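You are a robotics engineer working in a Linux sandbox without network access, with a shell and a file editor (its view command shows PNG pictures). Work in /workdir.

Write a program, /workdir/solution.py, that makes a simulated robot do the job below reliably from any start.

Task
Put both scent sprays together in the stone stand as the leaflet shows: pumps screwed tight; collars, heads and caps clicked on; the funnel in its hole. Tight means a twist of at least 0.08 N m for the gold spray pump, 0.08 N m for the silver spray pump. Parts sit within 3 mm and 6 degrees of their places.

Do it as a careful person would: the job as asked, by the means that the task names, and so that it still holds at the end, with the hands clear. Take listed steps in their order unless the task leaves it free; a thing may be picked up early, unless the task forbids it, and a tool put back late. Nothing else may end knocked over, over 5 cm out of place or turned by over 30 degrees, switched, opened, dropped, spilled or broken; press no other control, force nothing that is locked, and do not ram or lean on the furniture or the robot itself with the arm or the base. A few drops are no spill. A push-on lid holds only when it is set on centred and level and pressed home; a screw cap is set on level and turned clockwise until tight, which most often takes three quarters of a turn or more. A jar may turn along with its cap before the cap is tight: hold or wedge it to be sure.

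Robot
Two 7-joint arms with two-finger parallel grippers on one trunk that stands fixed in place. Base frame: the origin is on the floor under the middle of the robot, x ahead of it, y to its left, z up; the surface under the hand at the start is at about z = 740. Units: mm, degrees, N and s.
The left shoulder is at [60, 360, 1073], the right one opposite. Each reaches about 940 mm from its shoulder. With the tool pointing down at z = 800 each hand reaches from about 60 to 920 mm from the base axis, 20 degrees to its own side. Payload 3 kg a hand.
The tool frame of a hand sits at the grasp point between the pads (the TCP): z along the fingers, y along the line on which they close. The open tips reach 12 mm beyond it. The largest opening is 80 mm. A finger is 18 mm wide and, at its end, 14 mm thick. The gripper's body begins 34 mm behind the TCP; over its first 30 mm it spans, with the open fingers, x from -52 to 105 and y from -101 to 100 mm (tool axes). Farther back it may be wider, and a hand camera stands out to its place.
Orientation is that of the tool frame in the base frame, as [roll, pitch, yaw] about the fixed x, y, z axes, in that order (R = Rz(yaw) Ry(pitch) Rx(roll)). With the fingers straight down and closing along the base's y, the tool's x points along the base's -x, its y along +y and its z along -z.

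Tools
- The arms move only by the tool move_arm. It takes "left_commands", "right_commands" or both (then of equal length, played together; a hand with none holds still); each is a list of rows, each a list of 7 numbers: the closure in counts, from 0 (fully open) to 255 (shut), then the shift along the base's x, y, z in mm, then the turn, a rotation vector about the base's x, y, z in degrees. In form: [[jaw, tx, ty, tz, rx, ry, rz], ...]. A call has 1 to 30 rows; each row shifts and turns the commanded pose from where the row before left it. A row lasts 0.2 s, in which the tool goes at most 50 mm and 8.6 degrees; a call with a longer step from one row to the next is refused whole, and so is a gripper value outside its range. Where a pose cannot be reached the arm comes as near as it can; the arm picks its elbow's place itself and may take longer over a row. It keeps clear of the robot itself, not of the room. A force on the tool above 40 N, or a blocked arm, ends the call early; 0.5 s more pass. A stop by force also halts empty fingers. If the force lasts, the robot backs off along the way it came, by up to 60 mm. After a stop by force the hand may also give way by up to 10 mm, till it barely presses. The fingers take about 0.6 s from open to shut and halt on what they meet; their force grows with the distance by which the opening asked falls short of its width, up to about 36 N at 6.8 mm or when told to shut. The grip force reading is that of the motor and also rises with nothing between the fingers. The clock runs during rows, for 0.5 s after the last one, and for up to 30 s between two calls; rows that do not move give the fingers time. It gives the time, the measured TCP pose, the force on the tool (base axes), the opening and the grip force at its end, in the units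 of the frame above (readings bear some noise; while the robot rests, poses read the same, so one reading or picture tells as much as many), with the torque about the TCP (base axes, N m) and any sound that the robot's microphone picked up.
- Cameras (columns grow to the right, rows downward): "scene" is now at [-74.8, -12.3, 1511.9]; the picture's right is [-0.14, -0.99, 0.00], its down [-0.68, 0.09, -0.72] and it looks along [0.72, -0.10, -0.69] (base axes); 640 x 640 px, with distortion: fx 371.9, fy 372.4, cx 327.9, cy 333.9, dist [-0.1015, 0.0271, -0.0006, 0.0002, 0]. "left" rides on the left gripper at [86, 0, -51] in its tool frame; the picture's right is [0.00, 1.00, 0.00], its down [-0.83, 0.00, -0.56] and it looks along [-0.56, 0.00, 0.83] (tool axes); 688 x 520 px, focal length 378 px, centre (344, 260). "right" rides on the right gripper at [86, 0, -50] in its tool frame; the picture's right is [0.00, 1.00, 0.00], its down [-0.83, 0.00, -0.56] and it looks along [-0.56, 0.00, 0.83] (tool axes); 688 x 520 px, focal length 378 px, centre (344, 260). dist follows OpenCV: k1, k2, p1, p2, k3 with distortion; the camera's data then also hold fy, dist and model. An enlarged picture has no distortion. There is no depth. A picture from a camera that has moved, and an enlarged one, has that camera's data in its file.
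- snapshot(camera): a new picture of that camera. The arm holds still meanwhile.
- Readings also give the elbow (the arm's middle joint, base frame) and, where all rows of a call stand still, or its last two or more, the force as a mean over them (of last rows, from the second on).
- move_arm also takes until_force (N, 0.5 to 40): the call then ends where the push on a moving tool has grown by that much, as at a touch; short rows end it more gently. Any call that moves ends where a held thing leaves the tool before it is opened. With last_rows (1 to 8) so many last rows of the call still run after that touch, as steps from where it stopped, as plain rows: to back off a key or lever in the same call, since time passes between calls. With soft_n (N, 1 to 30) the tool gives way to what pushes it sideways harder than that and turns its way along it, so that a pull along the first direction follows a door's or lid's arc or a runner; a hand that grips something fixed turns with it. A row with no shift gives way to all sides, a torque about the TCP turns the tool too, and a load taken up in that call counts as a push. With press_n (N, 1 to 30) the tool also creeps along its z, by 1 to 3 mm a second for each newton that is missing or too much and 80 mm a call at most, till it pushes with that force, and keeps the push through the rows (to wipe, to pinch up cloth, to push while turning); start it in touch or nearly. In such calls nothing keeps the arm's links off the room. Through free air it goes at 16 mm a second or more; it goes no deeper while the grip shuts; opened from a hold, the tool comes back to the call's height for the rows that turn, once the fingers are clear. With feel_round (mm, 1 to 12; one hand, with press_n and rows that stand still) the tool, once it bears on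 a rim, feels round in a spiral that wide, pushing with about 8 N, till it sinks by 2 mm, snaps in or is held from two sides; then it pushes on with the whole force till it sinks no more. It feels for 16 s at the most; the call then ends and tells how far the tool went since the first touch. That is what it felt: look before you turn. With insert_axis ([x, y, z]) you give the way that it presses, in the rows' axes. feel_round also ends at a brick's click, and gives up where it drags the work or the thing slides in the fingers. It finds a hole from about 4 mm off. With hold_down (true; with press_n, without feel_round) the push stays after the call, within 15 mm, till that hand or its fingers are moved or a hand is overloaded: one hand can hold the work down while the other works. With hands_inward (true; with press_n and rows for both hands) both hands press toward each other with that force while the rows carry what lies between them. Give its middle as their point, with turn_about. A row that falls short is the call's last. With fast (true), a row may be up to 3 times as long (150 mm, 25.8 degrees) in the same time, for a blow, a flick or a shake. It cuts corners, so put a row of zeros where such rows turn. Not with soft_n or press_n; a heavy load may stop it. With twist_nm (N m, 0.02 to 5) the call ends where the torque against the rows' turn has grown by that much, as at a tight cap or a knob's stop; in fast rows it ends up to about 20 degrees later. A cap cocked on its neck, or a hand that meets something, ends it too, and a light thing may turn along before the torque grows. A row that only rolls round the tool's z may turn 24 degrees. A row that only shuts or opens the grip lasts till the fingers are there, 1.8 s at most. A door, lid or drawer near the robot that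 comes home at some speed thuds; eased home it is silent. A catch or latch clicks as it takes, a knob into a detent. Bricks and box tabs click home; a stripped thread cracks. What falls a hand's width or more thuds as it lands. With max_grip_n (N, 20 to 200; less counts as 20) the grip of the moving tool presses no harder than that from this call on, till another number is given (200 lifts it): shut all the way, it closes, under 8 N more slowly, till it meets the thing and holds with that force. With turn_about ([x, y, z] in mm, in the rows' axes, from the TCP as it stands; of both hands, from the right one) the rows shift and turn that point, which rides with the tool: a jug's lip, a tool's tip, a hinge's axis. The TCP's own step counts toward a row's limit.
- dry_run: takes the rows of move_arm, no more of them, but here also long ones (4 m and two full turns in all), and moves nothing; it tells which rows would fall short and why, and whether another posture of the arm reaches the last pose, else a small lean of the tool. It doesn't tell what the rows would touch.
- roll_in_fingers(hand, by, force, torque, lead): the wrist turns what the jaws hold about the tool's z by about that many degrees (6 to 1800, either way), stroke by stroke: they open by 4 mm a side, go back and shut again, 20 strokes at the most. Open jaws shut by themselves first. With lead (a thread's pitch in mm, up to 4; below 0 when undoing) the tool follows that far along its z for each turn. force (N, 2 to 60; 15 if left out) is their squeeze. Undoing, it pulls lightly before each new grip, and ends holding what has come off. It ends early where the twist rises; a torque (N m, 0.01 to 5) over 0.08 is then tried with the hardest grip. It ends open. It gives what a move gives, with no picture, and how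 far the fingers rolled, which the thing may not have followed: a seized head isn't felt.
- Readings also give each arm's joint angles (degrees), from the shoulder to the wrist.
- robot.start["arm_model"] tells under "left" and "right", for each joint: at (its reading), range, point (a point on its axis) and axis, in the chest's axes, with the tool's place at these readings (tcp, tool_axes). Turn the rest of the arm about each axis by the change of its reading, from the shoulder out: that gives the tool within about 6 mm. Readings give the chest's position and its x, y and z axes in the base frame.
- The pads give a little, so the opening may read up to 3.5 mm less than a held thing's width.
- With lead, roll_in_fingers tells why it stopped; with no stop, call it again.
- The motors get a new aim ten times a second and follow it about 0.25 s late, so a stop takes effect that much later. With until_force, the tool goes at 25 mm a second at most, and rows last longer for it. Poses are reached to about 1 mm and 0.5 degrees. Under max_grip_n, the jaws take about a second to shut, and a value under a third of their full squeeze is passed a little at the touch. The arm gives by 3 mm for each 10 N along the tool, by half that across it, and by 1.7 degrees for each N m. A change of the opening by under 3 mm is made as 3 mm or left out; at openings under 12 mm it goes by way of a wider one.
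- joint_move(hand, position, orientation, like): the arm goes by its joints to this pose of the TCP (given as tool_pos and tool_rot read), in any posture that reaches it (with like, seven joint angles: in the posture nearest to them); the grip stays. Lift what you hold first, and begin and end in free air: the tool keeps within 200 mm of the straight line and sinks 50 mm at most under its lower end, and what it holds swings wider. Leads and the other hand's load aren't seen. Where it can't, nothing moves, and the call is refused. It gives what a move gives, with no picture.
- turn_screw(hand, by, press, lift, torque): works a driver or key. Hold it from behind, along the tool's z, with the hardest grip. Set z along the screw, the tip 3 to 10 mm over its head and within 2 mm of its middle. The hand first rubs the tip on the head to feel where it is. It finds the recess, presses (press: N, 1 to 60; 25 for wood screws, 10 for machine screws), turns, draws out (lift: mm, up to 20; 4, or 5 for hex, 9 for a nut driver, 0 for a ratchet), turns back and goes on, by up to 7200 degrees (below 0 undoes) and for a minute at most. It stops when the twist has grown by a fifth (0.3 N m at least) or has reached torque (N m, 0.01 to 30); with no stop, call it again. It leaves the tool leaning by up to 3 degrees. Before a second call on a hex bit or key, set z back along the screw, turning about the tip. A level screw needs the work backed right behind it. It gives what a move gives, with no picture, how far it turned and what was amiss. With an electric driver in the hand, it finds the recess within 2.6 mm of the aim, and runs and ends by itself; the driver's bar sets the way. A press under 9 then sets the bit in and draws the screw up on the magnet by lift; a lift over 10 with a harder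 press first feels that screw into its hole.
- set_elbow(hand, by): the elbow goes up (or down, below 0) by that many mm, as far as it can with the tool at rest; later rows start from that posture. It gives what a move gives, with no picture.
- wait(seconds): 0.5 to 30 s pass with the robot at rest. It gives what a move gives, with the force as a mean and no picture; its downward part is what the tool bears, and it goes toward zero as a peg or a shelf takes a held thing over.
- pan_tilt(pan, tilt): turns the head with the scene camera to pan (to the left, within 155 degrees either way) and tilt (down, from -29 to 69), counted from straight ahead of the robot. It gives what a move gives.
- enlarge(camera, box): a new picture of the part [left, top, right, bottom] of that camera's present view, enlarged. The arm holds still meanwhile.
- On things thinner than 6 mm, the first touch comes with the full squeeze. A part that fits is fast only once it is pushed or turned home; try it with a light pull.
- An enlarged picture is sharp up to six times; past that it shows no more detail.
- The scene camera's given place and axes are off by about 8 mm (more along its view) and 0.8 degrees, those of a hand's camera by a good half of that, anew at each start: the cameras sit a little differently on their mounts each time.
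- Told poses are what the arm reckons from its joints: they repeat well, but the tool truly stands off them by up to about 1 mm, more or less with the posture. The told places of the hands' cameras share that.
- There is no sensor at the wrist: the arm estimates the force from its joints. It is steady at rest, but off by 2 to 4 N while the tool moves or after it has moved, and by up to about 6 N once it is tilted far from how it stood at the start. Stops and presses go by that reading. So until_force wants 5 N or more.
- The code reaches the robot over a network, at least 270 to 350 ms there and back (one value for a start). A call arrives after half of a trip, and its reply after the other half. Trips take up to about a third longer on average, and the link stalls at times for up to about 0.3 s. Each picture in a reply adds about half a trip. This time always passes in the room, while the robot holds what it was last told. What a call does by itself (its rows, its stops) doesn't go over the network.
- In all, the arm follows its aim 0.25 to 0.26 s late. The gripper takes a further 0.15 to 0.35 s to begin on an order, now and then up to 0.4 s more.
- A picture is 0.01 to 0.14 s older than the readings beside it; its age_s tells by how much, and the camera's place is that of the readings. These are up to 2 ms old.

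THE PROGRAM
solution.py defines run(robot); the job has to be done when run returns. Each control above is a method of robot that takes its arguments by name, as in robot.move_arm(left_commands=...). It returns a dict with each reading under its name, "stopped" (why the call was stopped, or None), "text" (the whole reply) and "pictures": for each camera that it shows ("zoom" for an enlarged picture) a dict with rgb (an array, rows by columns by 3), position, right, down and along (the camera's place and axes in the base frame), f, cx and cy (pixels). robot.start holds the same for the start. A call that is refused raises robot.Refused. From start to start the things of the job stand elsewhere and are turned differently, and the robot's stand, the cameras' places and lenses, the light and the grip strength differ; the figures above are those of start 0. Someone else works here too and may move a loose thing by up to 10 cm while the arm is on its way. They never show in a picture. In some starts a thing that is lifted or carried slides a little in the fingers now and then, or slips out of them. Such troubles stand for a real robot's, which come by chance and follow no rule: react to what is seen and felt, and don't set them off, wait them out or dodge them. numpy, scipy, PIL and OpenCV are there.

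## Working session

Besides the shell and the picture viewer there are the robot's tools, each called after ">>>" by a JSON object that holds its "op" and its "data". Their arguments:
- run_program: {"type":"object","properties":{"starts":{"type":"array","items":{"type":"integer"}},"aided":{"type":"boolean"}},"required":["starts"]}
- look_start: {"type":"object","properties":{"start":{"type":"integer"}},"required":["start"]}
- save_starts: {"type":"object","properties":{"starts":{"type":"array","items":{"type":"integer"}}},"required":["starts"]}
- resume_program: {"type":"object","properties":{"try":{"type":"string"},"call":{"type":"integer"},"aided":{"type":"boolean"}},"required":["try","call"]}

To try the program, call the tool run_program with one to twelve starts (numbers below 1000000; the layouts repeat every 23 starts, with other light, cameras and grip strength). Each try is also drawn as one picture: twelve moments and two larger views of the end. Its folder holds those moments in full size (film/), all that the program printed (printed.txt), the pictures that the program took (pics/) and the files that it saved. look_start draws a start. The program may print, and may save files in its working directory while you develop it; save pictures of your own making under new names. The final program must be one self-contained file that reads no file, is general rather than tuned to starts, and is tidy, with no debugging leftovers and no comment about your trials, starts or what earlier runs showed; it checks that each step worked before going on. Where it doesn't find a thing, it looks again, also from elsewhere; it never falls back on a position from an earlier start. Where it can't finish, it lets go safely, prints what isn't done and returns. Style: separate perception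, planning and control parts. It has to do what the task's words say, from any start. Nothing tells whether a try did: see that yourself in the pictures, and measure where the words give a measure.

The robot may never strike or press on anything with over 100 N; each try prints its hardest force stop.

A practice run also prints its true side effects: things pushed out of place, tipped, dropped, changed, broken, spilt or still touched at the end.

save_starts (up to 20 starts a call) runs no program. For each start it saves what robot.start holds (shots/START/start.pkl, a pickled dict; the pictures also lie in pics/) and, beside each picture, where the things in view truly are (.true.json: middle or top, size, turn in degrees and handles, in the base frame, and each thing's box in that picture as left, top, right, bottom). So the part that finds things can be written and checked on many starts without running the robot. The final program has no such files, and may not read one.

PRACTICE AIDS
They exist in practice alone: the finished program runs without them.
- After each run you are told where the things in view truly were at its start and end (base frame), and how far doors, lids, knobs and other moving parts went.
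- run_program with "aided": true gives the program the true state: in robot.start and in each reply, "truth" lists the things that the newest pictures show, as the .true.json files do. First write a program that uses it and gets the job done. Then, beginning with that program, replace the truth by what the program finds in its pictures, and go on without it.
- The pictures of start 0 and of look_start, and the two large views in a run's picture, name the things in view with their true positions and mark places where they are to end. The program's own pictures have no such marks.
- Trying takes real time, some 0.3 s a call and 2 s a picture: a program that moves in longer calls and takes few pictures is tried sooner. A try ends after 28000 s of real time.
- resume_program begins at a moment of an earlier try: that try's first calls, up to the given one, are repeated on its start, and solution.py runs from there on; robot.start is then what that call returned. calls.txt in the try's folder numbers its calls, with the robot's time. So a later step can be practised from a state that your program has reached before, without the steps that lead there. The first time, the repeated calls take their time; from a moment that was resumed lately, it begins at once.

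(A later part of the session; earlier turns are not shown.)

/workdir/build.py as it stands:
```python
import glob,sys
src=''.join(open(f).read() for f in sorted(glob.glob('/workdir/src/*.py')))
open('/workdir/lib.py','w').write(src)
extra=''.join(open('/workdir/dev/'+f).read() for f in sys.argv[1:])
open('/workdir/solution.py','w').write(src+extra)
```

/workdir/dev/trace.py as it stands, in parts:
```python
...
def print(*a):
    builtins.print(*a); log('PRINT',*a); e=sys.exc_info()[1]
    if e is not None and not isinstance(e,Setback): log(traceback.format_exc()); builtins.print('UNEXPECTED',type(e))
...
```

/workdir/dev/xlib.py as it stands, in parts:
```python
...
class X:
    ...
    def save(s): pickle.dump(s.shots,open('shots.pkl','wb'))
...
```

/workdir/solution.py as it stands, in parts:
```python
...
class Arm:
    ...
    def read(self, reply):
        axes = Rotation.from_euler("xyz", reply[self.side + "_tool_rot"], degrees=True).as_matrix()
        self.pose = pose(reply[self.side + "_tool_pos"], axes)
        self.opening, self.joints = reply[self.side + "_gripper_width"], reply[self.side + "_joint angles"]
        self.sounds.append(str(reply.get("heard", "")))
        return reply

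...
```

>>> {"op": "run_program", "data": {"starts": [3,8,10], "aided": true}}

```text
start 3: the program ran to its end; ended at 441 s after 241 calls; force stops 0; side effects: none; picture: runs/056_start3/film.png
truly, at the start (base frame, mm): stone stand middle [520.0, 100.0, 753.0], turned 31.0 degrees; pink flacon middle [591.0, 332.0, 777.0], turned 6.0 degrees; blue flacon middle [730.0, 351.0, 777.0], turned 168.0 degrees; little funnel middle [735.0, -225.0, 800.0], turned -90.0 degrees; gold spray pump middle [597.0, -111.0, 751.0], turned 27.0 degrees; gold collar middle [687.0, 69.0, 747.0], turned -34.0 degrees; gold spray head middle [758.0, 133.0, 748.0], turned -117.0 degrees; red flacon cap middle [666.0, -214.0, 758.0], turned 51.0 degrees; silver spray pump middle [456.0, -86.0, 751.0], turned 21.0 degrees; silver collar middle [494.0, 307.0, 747.0], turned -7.0 degrees; silver spray head middle [737.0, 7.0, 748.0], turned -38.0 degrees; blue flacon cap middle [670.0, -313.0, 758.0], turned 61.0 degrees; scent spray leaflet middle [939.0, 57.0, 873.0], turned -91.0 degrees
truly, at the end (base frame, mm): stone stand middle [520.0, 100.0, 753.0], turned 31.0 degrees; pink flacon middle [591.0, 332.0, 777.0], turned 6.0 degrees; blue flacon middle [730.0, 351.0, 777.0], turned 168.0 degrees; little funnel middle [735.0, -225.0, 800.0], turned -90.0 degrees; gold spray pump middle [554.0, -95.0, 750.0], turned 138.0 degrees; gold collar middle [687.0, 69.0, 747.0], turned -34.0 degrees; gold spray head middle [718.0, 191.0, 748.0], turned -105.0 degrees; red flacon cap middle [616.0, -250.0, 758.0], turned 44.0 degrees; silver spray pump middle [469.0, -88.0, 750.0], turned -65.0 degrees; silver collar middle [452.0, 253.0, 747.0],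 turned -8.0 degrees; silver spray head middle [686.0, 31.0, 748.0], turned -47.0 degrees; blue flacon cap middle [715.0, -354.0, 758.0], turned 80.0 degrees
gold pump [-15  18] True (np.float64(762.0), array([-78.,   0.])) T[597.0, -111.0] [740.0, 761.0] tilt90 -> T[526.0, -111.0] [737.0, 763.0] tilt90
silver pump [15 18] True (np.float64(770.0), array([72., 30.])) T[456.0, -86.0] [740.0, 761.0] tilt90 -> T[466.0, -85.0] [737.0, 763.0] tilt90
gold collar: there is no room for the hand
gold collar [ 15 -18] False None T[687.0, 69.0] [740.0, 755.0] tilt0 -> T[687.0, 69.0] [740.0, 755.0] tilt0
silver collar [-15 -18] True (np.float64(764.0), array([-55., -55.])) T[494.0, 307.0] [740.0, 755.0] tilt0 -> T[452.0, 253.0] [740.0, 755.0] tilt0
gold head [ 0 -6] True (np.float64(761.0), array([-55.,  55.])) T[758.0, 133.0] [740.0, 756.0] tilt0 -> T[718.0, 191.0] [740.0, 756.0] tilt0
silver head [15  0] True (np.float64(765.0), array([-78.,   0.])) T[737.0, 7.0] [740.0, 756.0] tilt0 -> T[686.0, 31.0] [740.0, 756.0] tilt0
red cap [  0 -18] True (np.float64(773.0), array([-55., -55.])) T[666.0, -214.0] [740.0, 777.0] tilt0 -> T[616.0, -250.0] [740.0, 777.0] tilt0
blue cap [30 18] True (np.float64(784.0), array([ 30., -72.])) T[670.0, -313.0] [740.0, 777.0] tilt0 -> T[715.0, -354.0] [740.0, 777.0] tilt0
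gold pump [15 -6] True (np.float64(761.0), array([40., 16.])) T[526.0, -111.0] [737.0, 763.0] tilt90 -> T[554.0, -95.0] [737.0, 763.0] tilt90
silver pump [ 0 18] True (np.float64(770.0), array([ 16., -40.])) T[466.0, -85.0] [737.0, 763.0] tilt90 -> T[469.0, -88.0] [737.0, 763.0] tilt90

start 8: the program ran to its end; ended at 397 s after 239 calls; force stops 0; side effects: none; picture: runs/056_start8/film.png
truly, at the start (base frame, mm): stone stand middle [711.0, 71.0, 753.0], turned 171.0 degrees; pink flacon middle [596.0, 232.0, 777.0], turned 72.0 degrees; blue flacon middle [733.0, 296.0, 777.0], turned 102.0 degrees; little funnel middle [735.0, -225.0, 800.0], turned -90.0 degrees; gold spray pump middle [518.0, 71.0, 751.0], turned -146.0 degrees; gold collar middle [438.0, 232.0, 747.0], turned 109.0 degrees; gold spray head middle [518.0, 284.0, 748.0], turned 38.0 degrees; red flacon cap middle [626.0, -237.0, 758.0], turned 92.0 degrees; silver spray pump middle [567.0, -45.0, 751.0], turned -103.0 degrees; silver collar middle [790.0, 233.0, 747.0], turned -36.0 degrees; silver spray head middle [738.0, 164.0, 748.0], turned -110.0 degrees; blue flacon cap middle [780.0, -71.0, 758.0], turned -5.0 degrees
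truly, at the end (base frame, mm): stone stand middle [711.0, 71.0, 753.0], turned 171.0 degrees; pink flacon middle [596.0, 232.0, 777.0], turned 72.0 degrees; blue flacon middle [733.0, 296.0, 777.0], turned 102.0 degrees; little funnel middle [735.0, -225.0, 800.0], turned -90.0 degrees; gold spray pump middle [442.0, 104.0, 750.0], turned -49.0 degrees; gold collar middle [415.0, 178.0, 747.0], turned 102.0 degrees; gold spray head middle [458.0, 306.0, 748.0], turned 13.0 degrees; red flacon cap middle [565.0, -211.0, 758.0], turned 91.0 degrees; silver spray pump middle [513.0, -85.0, 750.0], turned -161.0 degrees; silver collar middle [757.0, 230.0, 747.0], turned -46.0 degrees; silver spray head middle [700.0, 164.0, 748.0], turned -105.0 degrees; blue flacon cap middle [755.0, -44.0, 758.0], turned -2.0 degrees
gold pump [ 0 -6] True (np.float64(763.0), array([-72.,  30.])) T[518.0, 71.0] [740.0, 761.0] tilt90 -> T[493.0, 119.0] [737.0, 763.0] tilt90
silver pump: the silver pump isn't where it was
gold collar [-15  18] True (np.float64(764.0), array([  0., -78.])) T[438.0, 232.0] [740.0, 755.0] tilt0 -> T[415.0, 178.0] [740.0, 755.0] tilt0
silver collar [ 0 -6] True (np.float64(760.0), array([-40., -16.])) T[790.0, 233.0] [740.0, 755.0] tilt0 -> T[757.0, 230.0] [740.0, 755.0] tilt0
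gold head [30 12] True (np.float64(763.0), array([-78.,   0.])) T[518.0, 284.0] [740.0, 756.0] tilt0 -> T[458.0, 306.0] [740.0, 756.0] tilt0
silver head [ 0 12] True (np.float64(762.0), array([-43.,   0.])) T[738.0, 164.0] [740.0, 756.0] tilt0 -> T[700.0, 164.0] [740.0, 756.0] tilt0
red cap [15 18] True (np.float64(786.0), array([-72.,  30.])) T[626.0, -237.0] [740.0, 777.0] tilt0 -> T[565.0, -211.0] [740.0, 777.0] tilt0
blue cap [ 0 18] True (np.float64(772.0), array([-30.,  30.])) T[780.0, -71.0] [740.0, 777.0] tilt0 -> T[755.0, -44.0] [740.0, 777.0] tilt0
gold pump [  0 -18] True (np.float64(771.0), array([-78.,   0.])) T[493.0, 119.0] [737.0, 763.0] tilt90 -> T[442.0, 104.0] [737.0, 763.0] tilt90
silver pump [15 -6] True (np.float64(761.0), array([-30.,  30.])) T[535.0, -100.0] [737.0, 763.0] tilt90 -> T[513.0, -85.0] [737.0, 763.0] tilt90

start 10: the program ran to its end; ended at 439 s after 239 calls; force stops 0; side effects: none; picture: runs/056_start10/film.png
truly, at the start (base frame, mm): stone stand middle [621.0, 208.0, 753.0], turned 0.0 degrees; pink flacon middle [676.0, 298.0, 777.0], turned -126.0 degrees; blue flacon middle [446.0, 204.0, 777.0], turned 56.0 degrees; little funnel middle [735.0, -175.0, 800.0], turned -90.0 degrees; gold spray pump middle [456.0, -28.0, 751.0], turned 147.0 degrees; gold collar middle [753.0, 331.0, 747.0], turned -120.0 degrees; gold spray head middle [564.0, -197.0, 748.0], turned 128.0 degrees; red flacon cap middle [657.0, -196.0, 758.0], turned -97.0 degrees; silver spray pump middle [635.0, -117.0, 751.0], turned -57.0 degrees; silver collar middle [709.0, 414.0, 747.0], turned -167.0 degrees; silver spray head middle [632.0, 24.0, 748.0], turned -111.0 degrees; blue flacon cap middle [693.0,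 98.0, 758.0], turned -158.0 degrees; scent spray leaflet middle [938.0, 42.0, 873.0], turned -81.0 degrees
truly, at the end (base frame, mm): stone stand middle [621.0, 208.0, 753.0], turned 0.0 degrees; pink flacon middle [676.0, 298.0, 777.0], turned -126.0 degrees; blue flacon middle [446.0, 204.0, 777.0], turned 56.0 degrees; little funnel middle [735.0, -175.0, 800.0], turned -90.0 degrees; gold spray pump middle [469.0, 5.0, 750.0], turned 93.0 degrees; gold collar middle [753.0, 331.0, 747.0], turned -120.0 degrees; gold spray head middle [513.0, -238.0, 748.0], turned 151.0 degrees; red flacon cap middle [592.0, -183.0, 758.0], turned -93.0 degrees; silver spray pump middle [582.0, -84.0, 750.0], turned -135.0 degrees; silver collar middle [716.0, 475.0, 747.0], turned -172.0 degrees; silver spray head middle [727.0, 49.0, 748.0], turned -114.0 degrees; blue flacon cap middle [664.0, 96.0, 758.0], turned -160.0 degrees
gold pump [-30   0] True (np.float64(760.0), array([30., 30.])) T[456.0, -28.0] [740.0, 761.0] tilt90 -> T[471.0, -11.0] [737.0, 763.0] tilt90
silver pump [-30 -18] True (np.float64(769.0), array([-72.,  30.])) T[635.0, -117.0] [740.0, 761.0] tilt90 -> T[615.0, -113.0] [737.0, 763.0] tilt90
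gold collar: there is no room for the hand
gold collar [ 30 -18] False None T[753.0, 331.0] [740.0, 755.0] tilt0 -> T[753.0, 331.0] [740.0, 755.0] tilt0
silver collar [-15  18] True (np.float64(764.0), array([ 0., 78.])) T[709.0, 414.0] [740.0, 755.0] tilt0 -> T[716.0, 475.0] [740.0, 755.0] tilt0
gold head [ 0 12] True (np.float64(760.0), array([-72., -30.])) T[564.0, -197.0] [740.0, 756.0] tilt0 -> T[513.0, -238.0] [740.0, 756.0] tilt0
silver head [15 -6] True (np.float64(765.0), array([-78.,   0.])) T[632.0, 24.0] [740.0, 756.0] tilt0 -> T[727.0, 49.0] [740.0, 756.0] tilt0
red cap [-15  -6] True (np.float64(772.0), array([-78.,   0.])) T[657.0, -196.0] [740.0, 777.0] tilt0 -> T[592.0, -183.0] [740.0, 777.0] tilt0
blue cap [30 18] True (np.float64(785.0), array([-43.,   0.])) T[693.0, 98.0] [740.0, 777.0] tilt0 -> T[664.0, 96.0] [740.0, 777.0] tilt0
gold pump [15 12] True (np.float64(761.0), array([16., 40.])) T[471.0, -11.0] [737.0, 763.0] tilt90 -> T[469.0, 5.0] [737.0, 763.0] tilt90
silver pump [-30  12] True (np.float64(769.0), array([-55.,  55.])) T[615.0, -113.0] [737.0, 763.0] tilt90 -> T[582.0, -84.0] [737.0, 763.0] tilt90
```

```bash
cd /workdir && python3 build.py && wc solution.py && awk 'length>120' solution.py | wc -l && grep -n "drag\|_tr(\|log(" solution.py; python3 - <<'E'
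import ast,re
s=open('/workdir/solution.py').read(); t=ast.parse(s)
names=set()
for n in ast.walk(t):
    if isinstance(n,(ast.FunctionDef,ast.ClassDef)): names.add(n.name)
    if isinstance(n,ast.Name) and isinstance(n.ctx,ast.Store): names.add(n.id)
    if isinstance(n,ast.Attribute) and isinstance(n.ctx,ast.Store): names.add(n.attr)
print([n for n in names if len(re.findall(r'\b'+n+r'\b',s))<2])
E
tail -5 solution.py
```

```text
  2098  12690 105401 solution.py
0
497:            level = np.log(cv2.GaussianBlur(self.rgb.astype(np.float32), (0, 0), blur) + 25) @ CHANNELS.T
533:        level = np.log(cv2.GaussianBlur(self.rgb.astype(np.float32), (0, 0), 0.8 + self.focal / 1200) + 5)
[]
        print("Not done: " + ", ".join(undone) if undone else "Both sprays are put together.")


def run(robot):
    Job(robot).run()
```

>>> {"op": "run_program", "data": {"starts": [124,125,126,127,128,129,130,131,132,133,134,135]}}

```text
start 124: the program ran to its end; ended at 1062 s after 562 calls; force stops 0; side effects: none; picture: runs/057_start124/film.png
truly, at the start (base frame, mm): stone stand middle [719.0, 164.0, 753.0], turned 25.0 degrees; pink flacon middle [714.0, 43.0, 777.0], turned -74.0 degrees; blue flacon middle [671.0, 349.0, 777.0], turned 81.0 degrees; little funnel middle [785.0, -275.0, 800.0], turned -90.0 degrees; gold spray pump middle [705.0, -147.0, 751.0], turned 111.0 degrees; gold collar middle [748.0, 339.0, 747.0], turned -106.0 degrees; gold spray head middle [600.0, -72.0, 748.0], turned 13.0 degrees; red flacon cap middle [702.0, -56.0, 758.0], turned 8.0 degrees; silver spray pump middle [767.0, -83.0, 751.0], turned -107.0 degrees; silver collar middle [537.0, 135.0, 747.0], turned -3.0 degrees; silver spray head middle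 [619.0, 1.0, 748.0], turned 12.0 degrees; blue flacon cap middle [546.0, -334.0, 758.0], turned 153.0 degrees
truly, at the end (base frame, mm): stone stand middle [719.0, 164.0, 753.0], turned 25.0 degrees; pink flacon middle [673.0, 141.0, 785.0], turned -66.0 degrees; blue flacon middle [735.0, 171.0, 785.0], turned -65.0 degrees; little funnel middle [782.0, 194.0, 768.0], turned 94.0 degrees; gold collar middle [673.0, 141.0, 818.0], turned -121.0 degrees; red flacon cap middle [673.0, 141.0, 833.0], turned -8.0 degrees; silver collar middle [735.0, 171.0, 818.0], turned -2.0 degrees; blue flacon cap middle [735.0, 171.0, 833.0], turned 153.0 degrees
Both sprays are put together.

start 125: the program ran to its end; ended at 1032 s after 608 calls; force stops 0; side effects: none; picture: runs/057_start125/film.png
truly, at the start (base frame, mm): stone stand middle [621.0, 208.0, 753.0], turned 0.0 degrees; pink flacon middle [676.0, 298.0, 777.0], turned -126.0 degrees; blue flacon middle [446.0, 204.0, 777.0], turned 56.0 degrees; little funnel middle [735.0, -175.0, 800.0], turned -90.0 degrees; gold spray pump middle [456.0, -28.0, 751.0], turned 147.0 degrees; gold collar middle [753.0, 331.0, 747.0], turned -120.0 degrees; gold spray head middle [564.0, -197.0, 748.0], turned 128.0 degrees; red flacon cap middle [657.0, -196.0, 758.0], turned -97.0 degrees; silver spray pump middle [635.0, -117.0, 751.0], turned -57.0 degrees; silver collar middle [709.0, 414.0, 747.0], turned -167.0 degrees; silver spray head middle [632.0, 24.0, 748.0], turned -111.0 degrees; blue flacon cap middle [693.0, 98.0, 758.0], turned -158.0 degrees
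truly, at the end (base frame, mm): stone stand middle [621.0, 208.0, 753.0], turned 0.0 degrees; pink flacon middle [569.0, 208.0, 785.0], turned -180.0 degrees; blue flacon middle [639.0, 207.0, 785.0], turned 90.0 degrees; little funnel middle [691.0, 208.0, 768.0], turned 148.0 degrees; gold collar middle [569.0, 208.0, 818.0], turned -134.0 degrees; red flacon cap middle [569.0, 208.0, 833.0], turned -97.0 degrees; silver collar middle [639.0, 207.0, 818.0], turned 178.0 degrees; blue flacon cap middle [639.0, 207.0, 833.0], turned -159.0 degrees
gold head: it slipped out of the fingers
Both sprays are put together.

start 126: the program ran to its end; ended at 988 s after 512 calls; force stops 0; side effects: none; picture: runs/057_start126/film.png
truly, at the start (base frame, mm): stone stand middle [719.0, 83.0, 753.0], turned -82.0 degrees; pink flacon middle [822.0, 185.0, 777.0], turned -41.0 degrees; blue flacon middle [839.0, 298.0, 777.0], turned -100.0 degrees; little funnel middle [785.0, -225.0, 800.0], turned -90.0 degrees; gold spray pump middle [834.0, -23.0, 751.0], turned -102.0 degrees; gold collar middle [513.0, 284.0, 747.0], turned 141.0 degrees; gold spray head middle [638.0, 135.0, 748.0], turned -151.0 degrees; red flacon cap middle [682.0, -138.0, 758.0], turned 139.0 degrees; silver spray pump middle [588.0, -3.0, 751.0], turned 111.0 degrees; silver collar middle [693.0, 274.0, 747.0], turned 174.0 degrees; silver spray head middle [518.0, -54.0, 748.0], turned 67.0 degrees; blue flacon cap middle [718.0, -221.0, 758.0], turned -159.0 degrees
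truly, at the end (base frame, mm): stone stand middle [719.0, 83.0, 753.0], turned -82.0 degrees; pink flacon middle [712.0, 135.0, 785.0], turned -82.0 degrees; blue flacon middle [722.0, 65.0, 785.0], turned -82.0 degrees; little funnel middle [729.0, 14.0, 768.0], turned -91.0 degrees; gold spray pump middle [712.0, 135.0, 798.0], turned -75.0 degrees; gold collar middle [712.0, 135.0, 818.0], turned -143.0 degrees; gold spray head middle [712.0, 135.0, 835.0], turned 147.0 degrees; red flacon cap middle [712.0, 135.0, 833.0], turned 124.0 degrees; silver spray pump middle [722.0, 65.0, 798.0], turned 45.0 degrees; silver collar middle [722.0, 65.0, 818.0], turned 169.0 degrees; silver spray head middle [722.0, 65.0, 835.0], turned 85.0 degrees; blue flacon cap middle [722.0, 65.0, 833.0], turned -150.0 degrees
Both sprays are put together.

start 127: the program ran to its end; ended at 975 s after 506 calls; force stops 0; side effects: none; picture: runs/057_start127/film.png
truly, at the start (base frame, mm): stone stand middle [692.0, -50.0, 753.0], turned 2.0 degrees; pink flacon middle [731.0, 39.0, 777.0], turned 179.0 degrees; blue flacon middle [809.0, 138.0, 777.0], turned 59.0 degrees; little funnel middle [735.0, -275.0, 800.0], turned -90.0 degrees; gold spray pump middle [678.0, 105.0, 751.0], turned -81.0 degrees; gold collar middle [732.0, 142.0, 747.0], turned -157.0 degrees; gold spray head middle [647.0, 212.0, 748.0], turned 33.0 degrees; red flacon cap middle [523.0, 34.0, 758.0], turned 21.0 degrees; silver spray pump middle [783.0, -178.0, 751.0], turned 132.0 degrees; silver collar middle [656.0, 427.0, 747.0], turned -91.0 degrees; silver spray head middle [535.0, 83.0, 748.0], turned -9.0 degrees; blue flacon cap middle [908.0, -170.0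, 758.0], turned 95.0 degrees; scent spray leaflet middle [966.0, 89.0, 873.0], turned -89.0 degrees
truly, at the end (base frame, mm): stone stand middle [692.0, -50.0, 753.0], turned 2.0 degrees; pink flacon middle [641.0, -52.0, 785.0], turned 92.0 degrees; blue flacon middle [710.0, -49.0, 785.0], turned 2.0 degrees; little funnel middle [762.0, -48.0, 768.0], turned 136.0 degrees; gold spray pump middle [641.0, -52.0, 798.0], turned 29.0 degrees; gold collar middle [641.0, -52.0, 818.0], turned -176.0 degrees; gold spray head middle [641.0, -52.0, 835.0], turned 23.0 degrees; red flacon cap middle [641.0, -52.0, 833.0], turned 5.0 degrees; silver spray pump middle [710.0, -49.0, 798.0], turned -15.0 degrees; silver collar middle [710.0, -49.0, 818.0], turned -91.0 degrees; blue flacon cap middle [710.0, -49.0, 833.0], turned 50.0 degrees
Both sprays are put together.

start 128: the program ran to its end; ended at 908 s after 486 calls; force stops 0; side effects: none; picture: runs/057_start128/film.png
truly, at the start (base frame, mm): stone stand middle [709.0, -14.0, 753.0], turned -141.0 degrees; pink flacon middle [855.0, 323.0, 777.0], turned -125.0 degrees; blue flacon middle [663.0, 202.0, 777.0], turned 172.0 degrees; little funnel middle [735.0, -275.0, 800.0], turned -90.0 degrees; gold spray pump middle [566.0, -345.0, 751.0], turned 68.0 degrees; gold collar middle [675.0, 265.0, 747.0], turned 164.0 degrees; gold spray head middle [802.0, 111.0, 748.0], turned 40.0 degrees; red flacon cap middle [490.0, -169.0, 758.0], turned 35.0 degrees; silver spray pump middle [537.0, 116.0, 751.0], turned -75.0 degrees; silver collar middle [582.0, 214.0, 747.0], turned 28.0 degrees; silver spray head middle [820.0, 271.0, 748.0], turned 22.0 degrees; blue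 flacon cap middle [492.0, 10.0, 758.0], turned -90.0 degrees
truly, at the end (base frame, mm): stone stand middle [709.0, -14.0, 753.0], turned -141.0 degrees; pink flacon middle [750.0, 19.0, 785.0], turned -141.0 degrees; blue flacon middle [696.0, -25.0, 785.0], turned 129.0 degrees; little funnel middle [655.0, -58.0, 768.0], turned -31.0 degrees; gold collar middle [750.0, 19.0, 818.0], turned 179.0 degrees; red flacon cap middle [750.0, 19.0, 833.0], turned 81.0 degrees; silver spray pump middle [696.0, -25.0, 798.0], turned -57.0 degrees; silver collar middle [696.0, -25.0, 818.0], turned 58.0 degrees; silver spray head middle [696.0, -25.0, 835.0], turned -8.0 degrees; blue flacon cap middle [696.0, -25.0, 833.0], turned -15.0 degrees
Both sprays are put together.

start 129: the program ran to its end; ended at 999 s after 535 calls; force stops 0; side effects: none; picture: runs/057_start129/film.png
truly, at the start (base frame, mm): stone stand middle [633.0, 63.0, 753.0], turned -171.0 degrees; pink flacon middle [684.0, 333.0, 777.0], turned 98.0 degrees; blue flacon middle [910.0, 429.0, 777.0], turned 28.0 degrees; little funnel middle [785.0, -125.0, 800.0], turned -90.0 degrees; gold spray pump middle [808.0, 264.0, 751.0], turned 52.0 degrees; gold collar middle [592.0, 261.0, 747.0], turned -132.0 degrees; gold spray head middle [533.0, 267.0, 748.0], turned -129.0 degrees; red flacon cap middle [496.0, -14.0, 758.0], turned -73.0 degrees; silver spray pump middle [653.0, -75.0, 751.0], turned 93.0 degrees; silver collar middle [476.0, 356.0, 747.0], turned -125.0 degrees; silver spray head middle [688.0, -121.0, 748.0], turned -89.0 degrees; blue flacon cap middle [706.0, -40.0, 758.0], turned 48.0 degrees
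truly, at the end (base frame, mm): stone stand middle [633.0, 63.0, 753.0], turned -171.0 degrees; pink flacon middle [684.0, 71.0, 785.0], turned 100.0 degrees; blue flacon middle [616.0, 61.0, 785.0], turned 9.0 degrees; little funnel middle [564.0, 53.0, 768.0], turned -91.0 degrees; gold collar middle [684.0, 71.0, 818.0], turned -149.0 degrees; red flacon cap middle [684.0, 71.0, 833.0], turned -60.0 degrees; silver spray pump middle [616.0, 61.0, 798.0], turned 29.0 degrees; silver collar middle [616.0, 61.0, 818.0], turned -171.0 degrees; silver spray head middle [616.0, 61.0, 835.0], turned -43.0 degrees; blue flacon cap middle [616.0, 61.0, 833.0], turned 1.0 degrees
Both sprays are put together.

start 130: the program ran to its end; ended at 1281 s after 688 calls; force stops 0; side effects: none; picture: runs/057_start130/film.png
truly, at the start (base frame, mm): stone stand middle [764.0, 240.0, 753.0], turned 90.0 degrees; pink flacon middle [563.0, 348.0, 777.0], turned -98.0 degrees; blue flacon middle [815.0, 404.0, 777.0], turned -58.0 degrees; little funnel middle [785.0, -125.0, 800.0], turned -90.0 degrees; gold spray pump middle [675.0, 94.0, 751.0], turned -139.0 degrees; gold collar middle [444.0, 286.0, 747.0], turned -139.0 degrees; gold spray head middle [668.0, -190.0, 748.0], turned 115.0 degrees; red flacon cap middle [599.0, 165.0, 758.0], turned 57.0 degrees; silver spray pump middle [676.0, 181.0, 751.0], turned 52.0 degrees; silver collar middle [642.0, 263.0, 747.0], turned -79.0 degrees; silver spray head middle [670.0, 312.0, 748.0], turned 138.0 degrees; blue flacon cap middle [506.0, 114.0, 758.0], turned 155.0 degrees
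truly, at the end (base frame, mm): stone stand middle [764.0, 240.0, 753.0], turned 90.0 degrees; pink flacon middle [764.0, 188.0, 785.0], turned 1.0 degrees; blue flacon middle [764.0, 258.0, 785.0], turned -179.0 degrees; little funnel middle [763.0, 310.0, 768.0], turned -105.0 degrees; gold collar middle [764.0, 188.0, 818.0], turned 102.0 degrees; red flacon cap middle [764.0, 188.0, 833.0], turned -112.0 degrees; silver collar middle [764.0, 258.0, 818.0], turned -103.0 degrees; blue flacon cap middle [764.0, 258.0, 833.0], turned -129.0 degrees
silver collar: it slipped out of the fingers
red cap: it slipped out of the fingers
red cap: it doesn't go in
Both sprays are put together.

start 131: the program ran to its end; ended at 992 s after 516 calls; force stops 0; side effects: none; picture: runs/057_start131/film.png
truly, at the start (base frame, mm): stone stand middle [708.0, -31.0, 753.0], turned 174.0 degrees; pink flacon middle [656.0, 360.0, 777.0], turned -153.0 degrees; blue flacon middle [617.0, 65.0, 777.0], turned -83.0 degrees; little funnel middle [735.0, -225.0, 800.0], turned -90.0 degrees; gold spray pump middle [706.0, 175.0, 751.0], turned 70.0 degrees; gold collar middle [757.0, 267.0, 747.0], turned -22.0 degrees; gold spray head middle [648.0, 199.0, 748.0], turned 99.0 degrees; red flacon cap middle [675.0, -214.0, 758.0], turned -26.0 degrees; silver spray pump middle [510.0, -157.0, 751.0], turned -33.0 degrees; silver collar middle [771.0, 57.0, 747.0], turned 114.0 degrees; silver spray head middle [540.0, 130.0, 748.0], turned 42.0 degrees; blue flacon cap middle [552.0, -70.0, 758.0], turned -136.0 degrees
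truly, at the end (base frame, mm): stone stand middle [708.0, -31.0, 753.0], turned 174.0 degrees; pink flacon middle [760.0, -37.0, 785.0], turned -95.0 degrees; blue flacon middle [691.0, -29.0, 785.0], turned -6.0 degrees; little funnel middle [639.0, -24.0, 768.0], turned -76.0 degrees; gold spray pump middle [760.0, -37.0, 798.0], turned -119.0 degrees; gold collar middle [760.0, -37.0, 818.0], turned 9.0 degrees; gold spray head middle [760.0, -37.0, 835.0], turned 128.0 degrees; red flacon cap middle [760.0, -37.0, 833.0], turned 17.0 degrees; silver spray pump middle [691.0, -29.0, 798.0], turned -44.0 degrees; silver collar middle [691.0, -29.0, 818.0], turned 112.0 degrees; silver spray head middle [691.0, -29.0, 835.0], turned 39.0 degrees; blue flacon cap middle [691.0, -29.0, 833.0], turned -151.0 degrees
gold pump: it isn't between the fingers
gold pump: the left hand didn't get there (out of reach)
Both sprays are put together.

start 132: the program ran to its end; ended at 868 s after 492 calls; force stops 0; side effects: none; picture: runs/057_start132/film.png
truly, at the start (base frame, mm): stone stand middle [730.0, 135.0, 753.0], turned 86.0 degrees; pink flacon middle [707.0, 369.0, 777.0], turned 179.0 degrees; blue flacon middle [784.0, 279.0, 777.0], turned -27.0 degrees; little funnel middle [785.0, -175.0, 800.0], turned -90.0 degrees; gold spray pump middle [546.0, 87.0, 751.0], turned -163.0 degrees; gold collar middle [605.0, 443.0, 747.0], turned 155.0 degrees; gold spray head middle [593.0, 304.0, 748.0], turned -117.0 degrees; red flacon cap middle [585.0, -144.0, 758.0], turned -165.0 degrees; silver spray pump middle [627.0, -214.0, 751.0], turned 4.0 degrees; silver collar middle [852.0, 305.0, 747.0], turned -165.0 degrees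; silver spray head middle [829.0, 207.0, 748.0], turned 176.0 degrees; blue flacon cap middle [648.0, -32.0, 758.0], turned -22.0 degrees
truly, at the end (base frame, mm): stone stand middle [730.0, 135.0, 753.0], turned 86.0 degrees; pink flacon middle [727.0, 83.0, 785.0], turned 176.0 degrees; blue flacon middle [731.0, 153.0, 785.0], turned -94.0 degrees; little funnel middle [736.0, 205.0, 768.0], turned -139.0 degrees; red flacon cap middle [727.0, 83.0, 833.0], turned -150.0 degrees; silver collar middle [731.0, 153.0, 818.0], turned 149.0 degrees; blue flacon cap middle [731.0, 153.0, 833.0], turned -7.0 degrees
Both sprays are put together.

start 133: the program ran to its end; ended at 955 s after 521 calls; force stops 0; side effects: none; picture: runs/057_start133/film.png
truly, at the start (base frame, mm): stone stand middle [670.0, 48.0, 753.0], turned 93.0 degrees; pink flacon middle [810.0, 129.0, 777.0], turned 169.0 degrees; blue flacon middle [794.0, 217.0, 777.0], turned 44.0 degrees; little funnel middle [785.0, -275.0, 800.0], turned -90.0 degrees; gold spray pump middle [651.0, -148.0, 751.0], turned -59.0 degrees; gold collar middle [631.0, 198.0, 747.0], turned -176.0 degrees; gold spray head middle [643.0, -269.0, 748.0], turned -46.0 degrees; red flacon cap middle [582.0, -3.0, 758.0], turned 125.0 degrees; silver spray pump middle [892.0, -191.0, 751.0], turned 178.0 degrees; silver collar middle [572.0, 249.0, 747.0], turned -97.0 degrees; silver spray head middle [695.0, 239.0, 748.0], turned 139.0 degrees; blue flacon cap middle [824.0, -84.0, 758.0], turned -48.0 degrees
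truly, at the end (base frame, mm): stone stand middle [670.0, 48.0, 753.0], turned 93.0 degrees; pink flacon middle [673.0, -3.0, 785.0], turned 92.0 degrees; blue flacon middle [670.0, 65.0, 785.0], turned 3.0 degrees; little funnel middle [667.0, 118.0, 768.0], turned -103.0 degrees; gold spray pump middle [673.0, -3.0, 798.0], turned 105.0 degrees; gold collar middle [673.0, -3.0, 818.0], turned 169.0 degrees; gold spray head middle [673.0, -3.0, 835.0], turned -14.0 degrees; red flacon cap middle [673.0, -3.0, 833.0], turned 64.0 degrees; silver spray pump middle [670.0, 65.0, 798.0], turned -105.0 degrees; silver collar middle [670.0, 65.0, 818.0], turned -113.0 degrees; silver spray head middle [670.0, 65.0, 835.0], turned 123.0 degrees; blue flacon cap middle [670.0, 65.0, 833.0], turned -16.0 degrees
Both sprays are put together.

start 134: the program ran to its end; ended at 952 s after 507 calls; force stops 0; side effects: none; picture: runs/057_start134/film.png
truly, at the start (base frame, mm): stone stand middle [511.0, 151.0, 753.0], turned 170.0 degrees; pink flacon middle [696.0, -67.0, 777.0], turned 145.0 degrees; blue flacon middle [770.0, 100.0, 777.0], turned 70.0 degrees; little funnel middle [735.0, -275.0, 800.0], turned -90.0 degrees; gold spray pump middle [497.0, -117.0, 751.0], turned -2.0 degrees; gold collar middle [508.0, -46.0, 747.0], turned -4.0 degrees; gold spray head middle [546.0, -252.0, 748.0], turned -82.0 degrees; red flacon cap middle [663.0, 3.0, 758.0], turned -66.0 degrees; silver spray pump middle [641.0, -255.0, 751.0], turned 169.0 degrees; silver collar middle [826.0, 368.0, 747.0], turned 95.0 degrees; silver spray head middle [598.0, 321.0, 748.0], turned 94.0 degrees; blue flacon cap middle [617.0, -67.0, 758.0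], turned 106.0 degrees; scent spray leaflet middle [962.0, 91.0, 873.0], turned -93.0 degrees
truly, at the end (base frame, mm): stone stand middle [511.0, 151.0, 753.0], turned 170.0 degrees; pink flacon middle [562.0, 142.0, 785.0], turned 171.0 degrees; blue flacon middle [494.0, 153.0, 785.0], turned 170.0 degrees; little funnel middle [442.0, 163.0, 768.0], turned -56.0 degrees; gold spray pump middle [562.0, 142.0, 798.0], turned 75.0 degrees; gold collar middle [562.0, 142.0, 818.0], turned -18.0 degrees; gold spray head middle [562.0, 142.0, 835.0], turned -52.0 degrees; red flacon cap middle [562.0, 142.0, 833.0], turned -65.0 degrees; silver spray pump middle [494.0, 153.0, 798.0], turned 1.0 degrees; silver collar middle [494.0, 153.0, 818.0], turned 19.0 degrees; silver spray head middle [494.0, 153.0, 835.0], turned 64.0 degrees; blue flacon cap middle [494.0, 153.0, 833.0], turned 106.0 degrees
Both sprays are put together.

start 135: the program ran to its end; ended at 934 s after 489 calls; force stops 0; side effects: none; picture: runs/057_start135/film.png
truly, at the start (base frame, mm): stone stand middle [611.0, -127.0, 753.0], turned 82.0 degrees; pink flacon middle [777.0, 183.0, 777.0], turned 147.0 degrees; blue flacon middle [866.0, 310.0, 777.0], turned -98.0 degrees; little funnel middle [735.0, -325.0, 800.0], turned -90.0 degrees; gold spray pump middle [783.0, 67.0, 751.0], turned 62.0 degrees; gold collar middle [685.0, 193.0, 747.0], turned -56.0 degrees; gold spray head middle [601.0, 193.0, 748.0], turned 137.0 degrees; red flacon cap middle [624.0, 32.0, 758.0], turned 4.0 degrees; silver spray pump middle [743.0, -3.0, 751.0], turned 5.0 degrees; silver collar middle [594.0, 333.0, 747.0], turned -157.0 degrees; silver spray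 head middle [720.0, -78.0, 748.0], turned -174.0 degrees; blue flacon cap middle [498.0, -110.0, 758.0], turned 171.0 degrees
truly, at the end (base frame, mm): stone stand middle [611.0, -127.0, 753.0], turned 82.0 degrees; pink flacon middle [605.0, -178.0, 785.0], turned 172.0 degrees; blue flacon middle [614.0, -109.0, 785.0], turned 172.0 degrees; little funnel middle [621.0, -58.0, 768.0], turned -75.0 degrees; gold spray pump middle [605.0, -178.0, 798.0], turned 135.0 degrees; gold collar middle [605.0, -178.0, 818.0], turned -55.0 degrees; gold spray head middle [605.0, -178.0, 835.0], turned 167.0 degrees; red flacon cap middle [605.0, -178.0, 833.0], turned 35.0 degrees; silver spray pump middle [614.0, -109.0, 798.0], turned -120.0 degrees; silver collar middle [614.0, -109.0, 818.0], turned -145.0 degrees; silver spray head middle [614.0, -109.0, 836.0], turned -175.0 degrees; blue flacon cap middle [614.0, -109.0, 833.0], turned 111.0 degrees
red cap: it isn't between the fingers
Both sprays are put together.
```

```bash
cd /workdir && cp solution.py tmp/final_candidate_5.py && cp -r src tmp/src_057 && cat > tmp/insp.py <<'E'
# the last close picture before each wide one: mostly the inspections
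import sys,glob
from PIL import Image,ImageDraw
rows=[]
for run in sys.argv[1:]:
    fs=sorted(glob.glob(f'/workdir/runs/{run}/pics/*.png'),key=lambda f:int(f.split('/')[-1].split('_')[0]))
    n=lambda f:int(f.split('/')[-1].split('_')[0])
    rows+=[(run,b) for a,b,c in zip(fs,fs[1:],fs[2:]+['x/9999_left']) if 'zoom' in b and 'zoom' in a and n(b)-n(a)>5 and 'zoom' not in c]
cols,w=7,250; h=w*520//688
M=Image.new('RGB',(cols*w,-(-len(rows)//cols)*h))
for i,(run,f) in enumerate(rows):
    im=Image.open(f).convert('RGB').resize((w,h)); ImageDraw.Draw(im).text((3,3),run[-3:]+' '+f.split('/')[-1],fill='red'); M.paste(im,(i%cols*w,i//cols*h))
M.save('/workdir/tmp/m.png')
E
python3 tmp/insp.py 057_start124 057_start125 057_start130 057_start132
```

```text
(no output)
```

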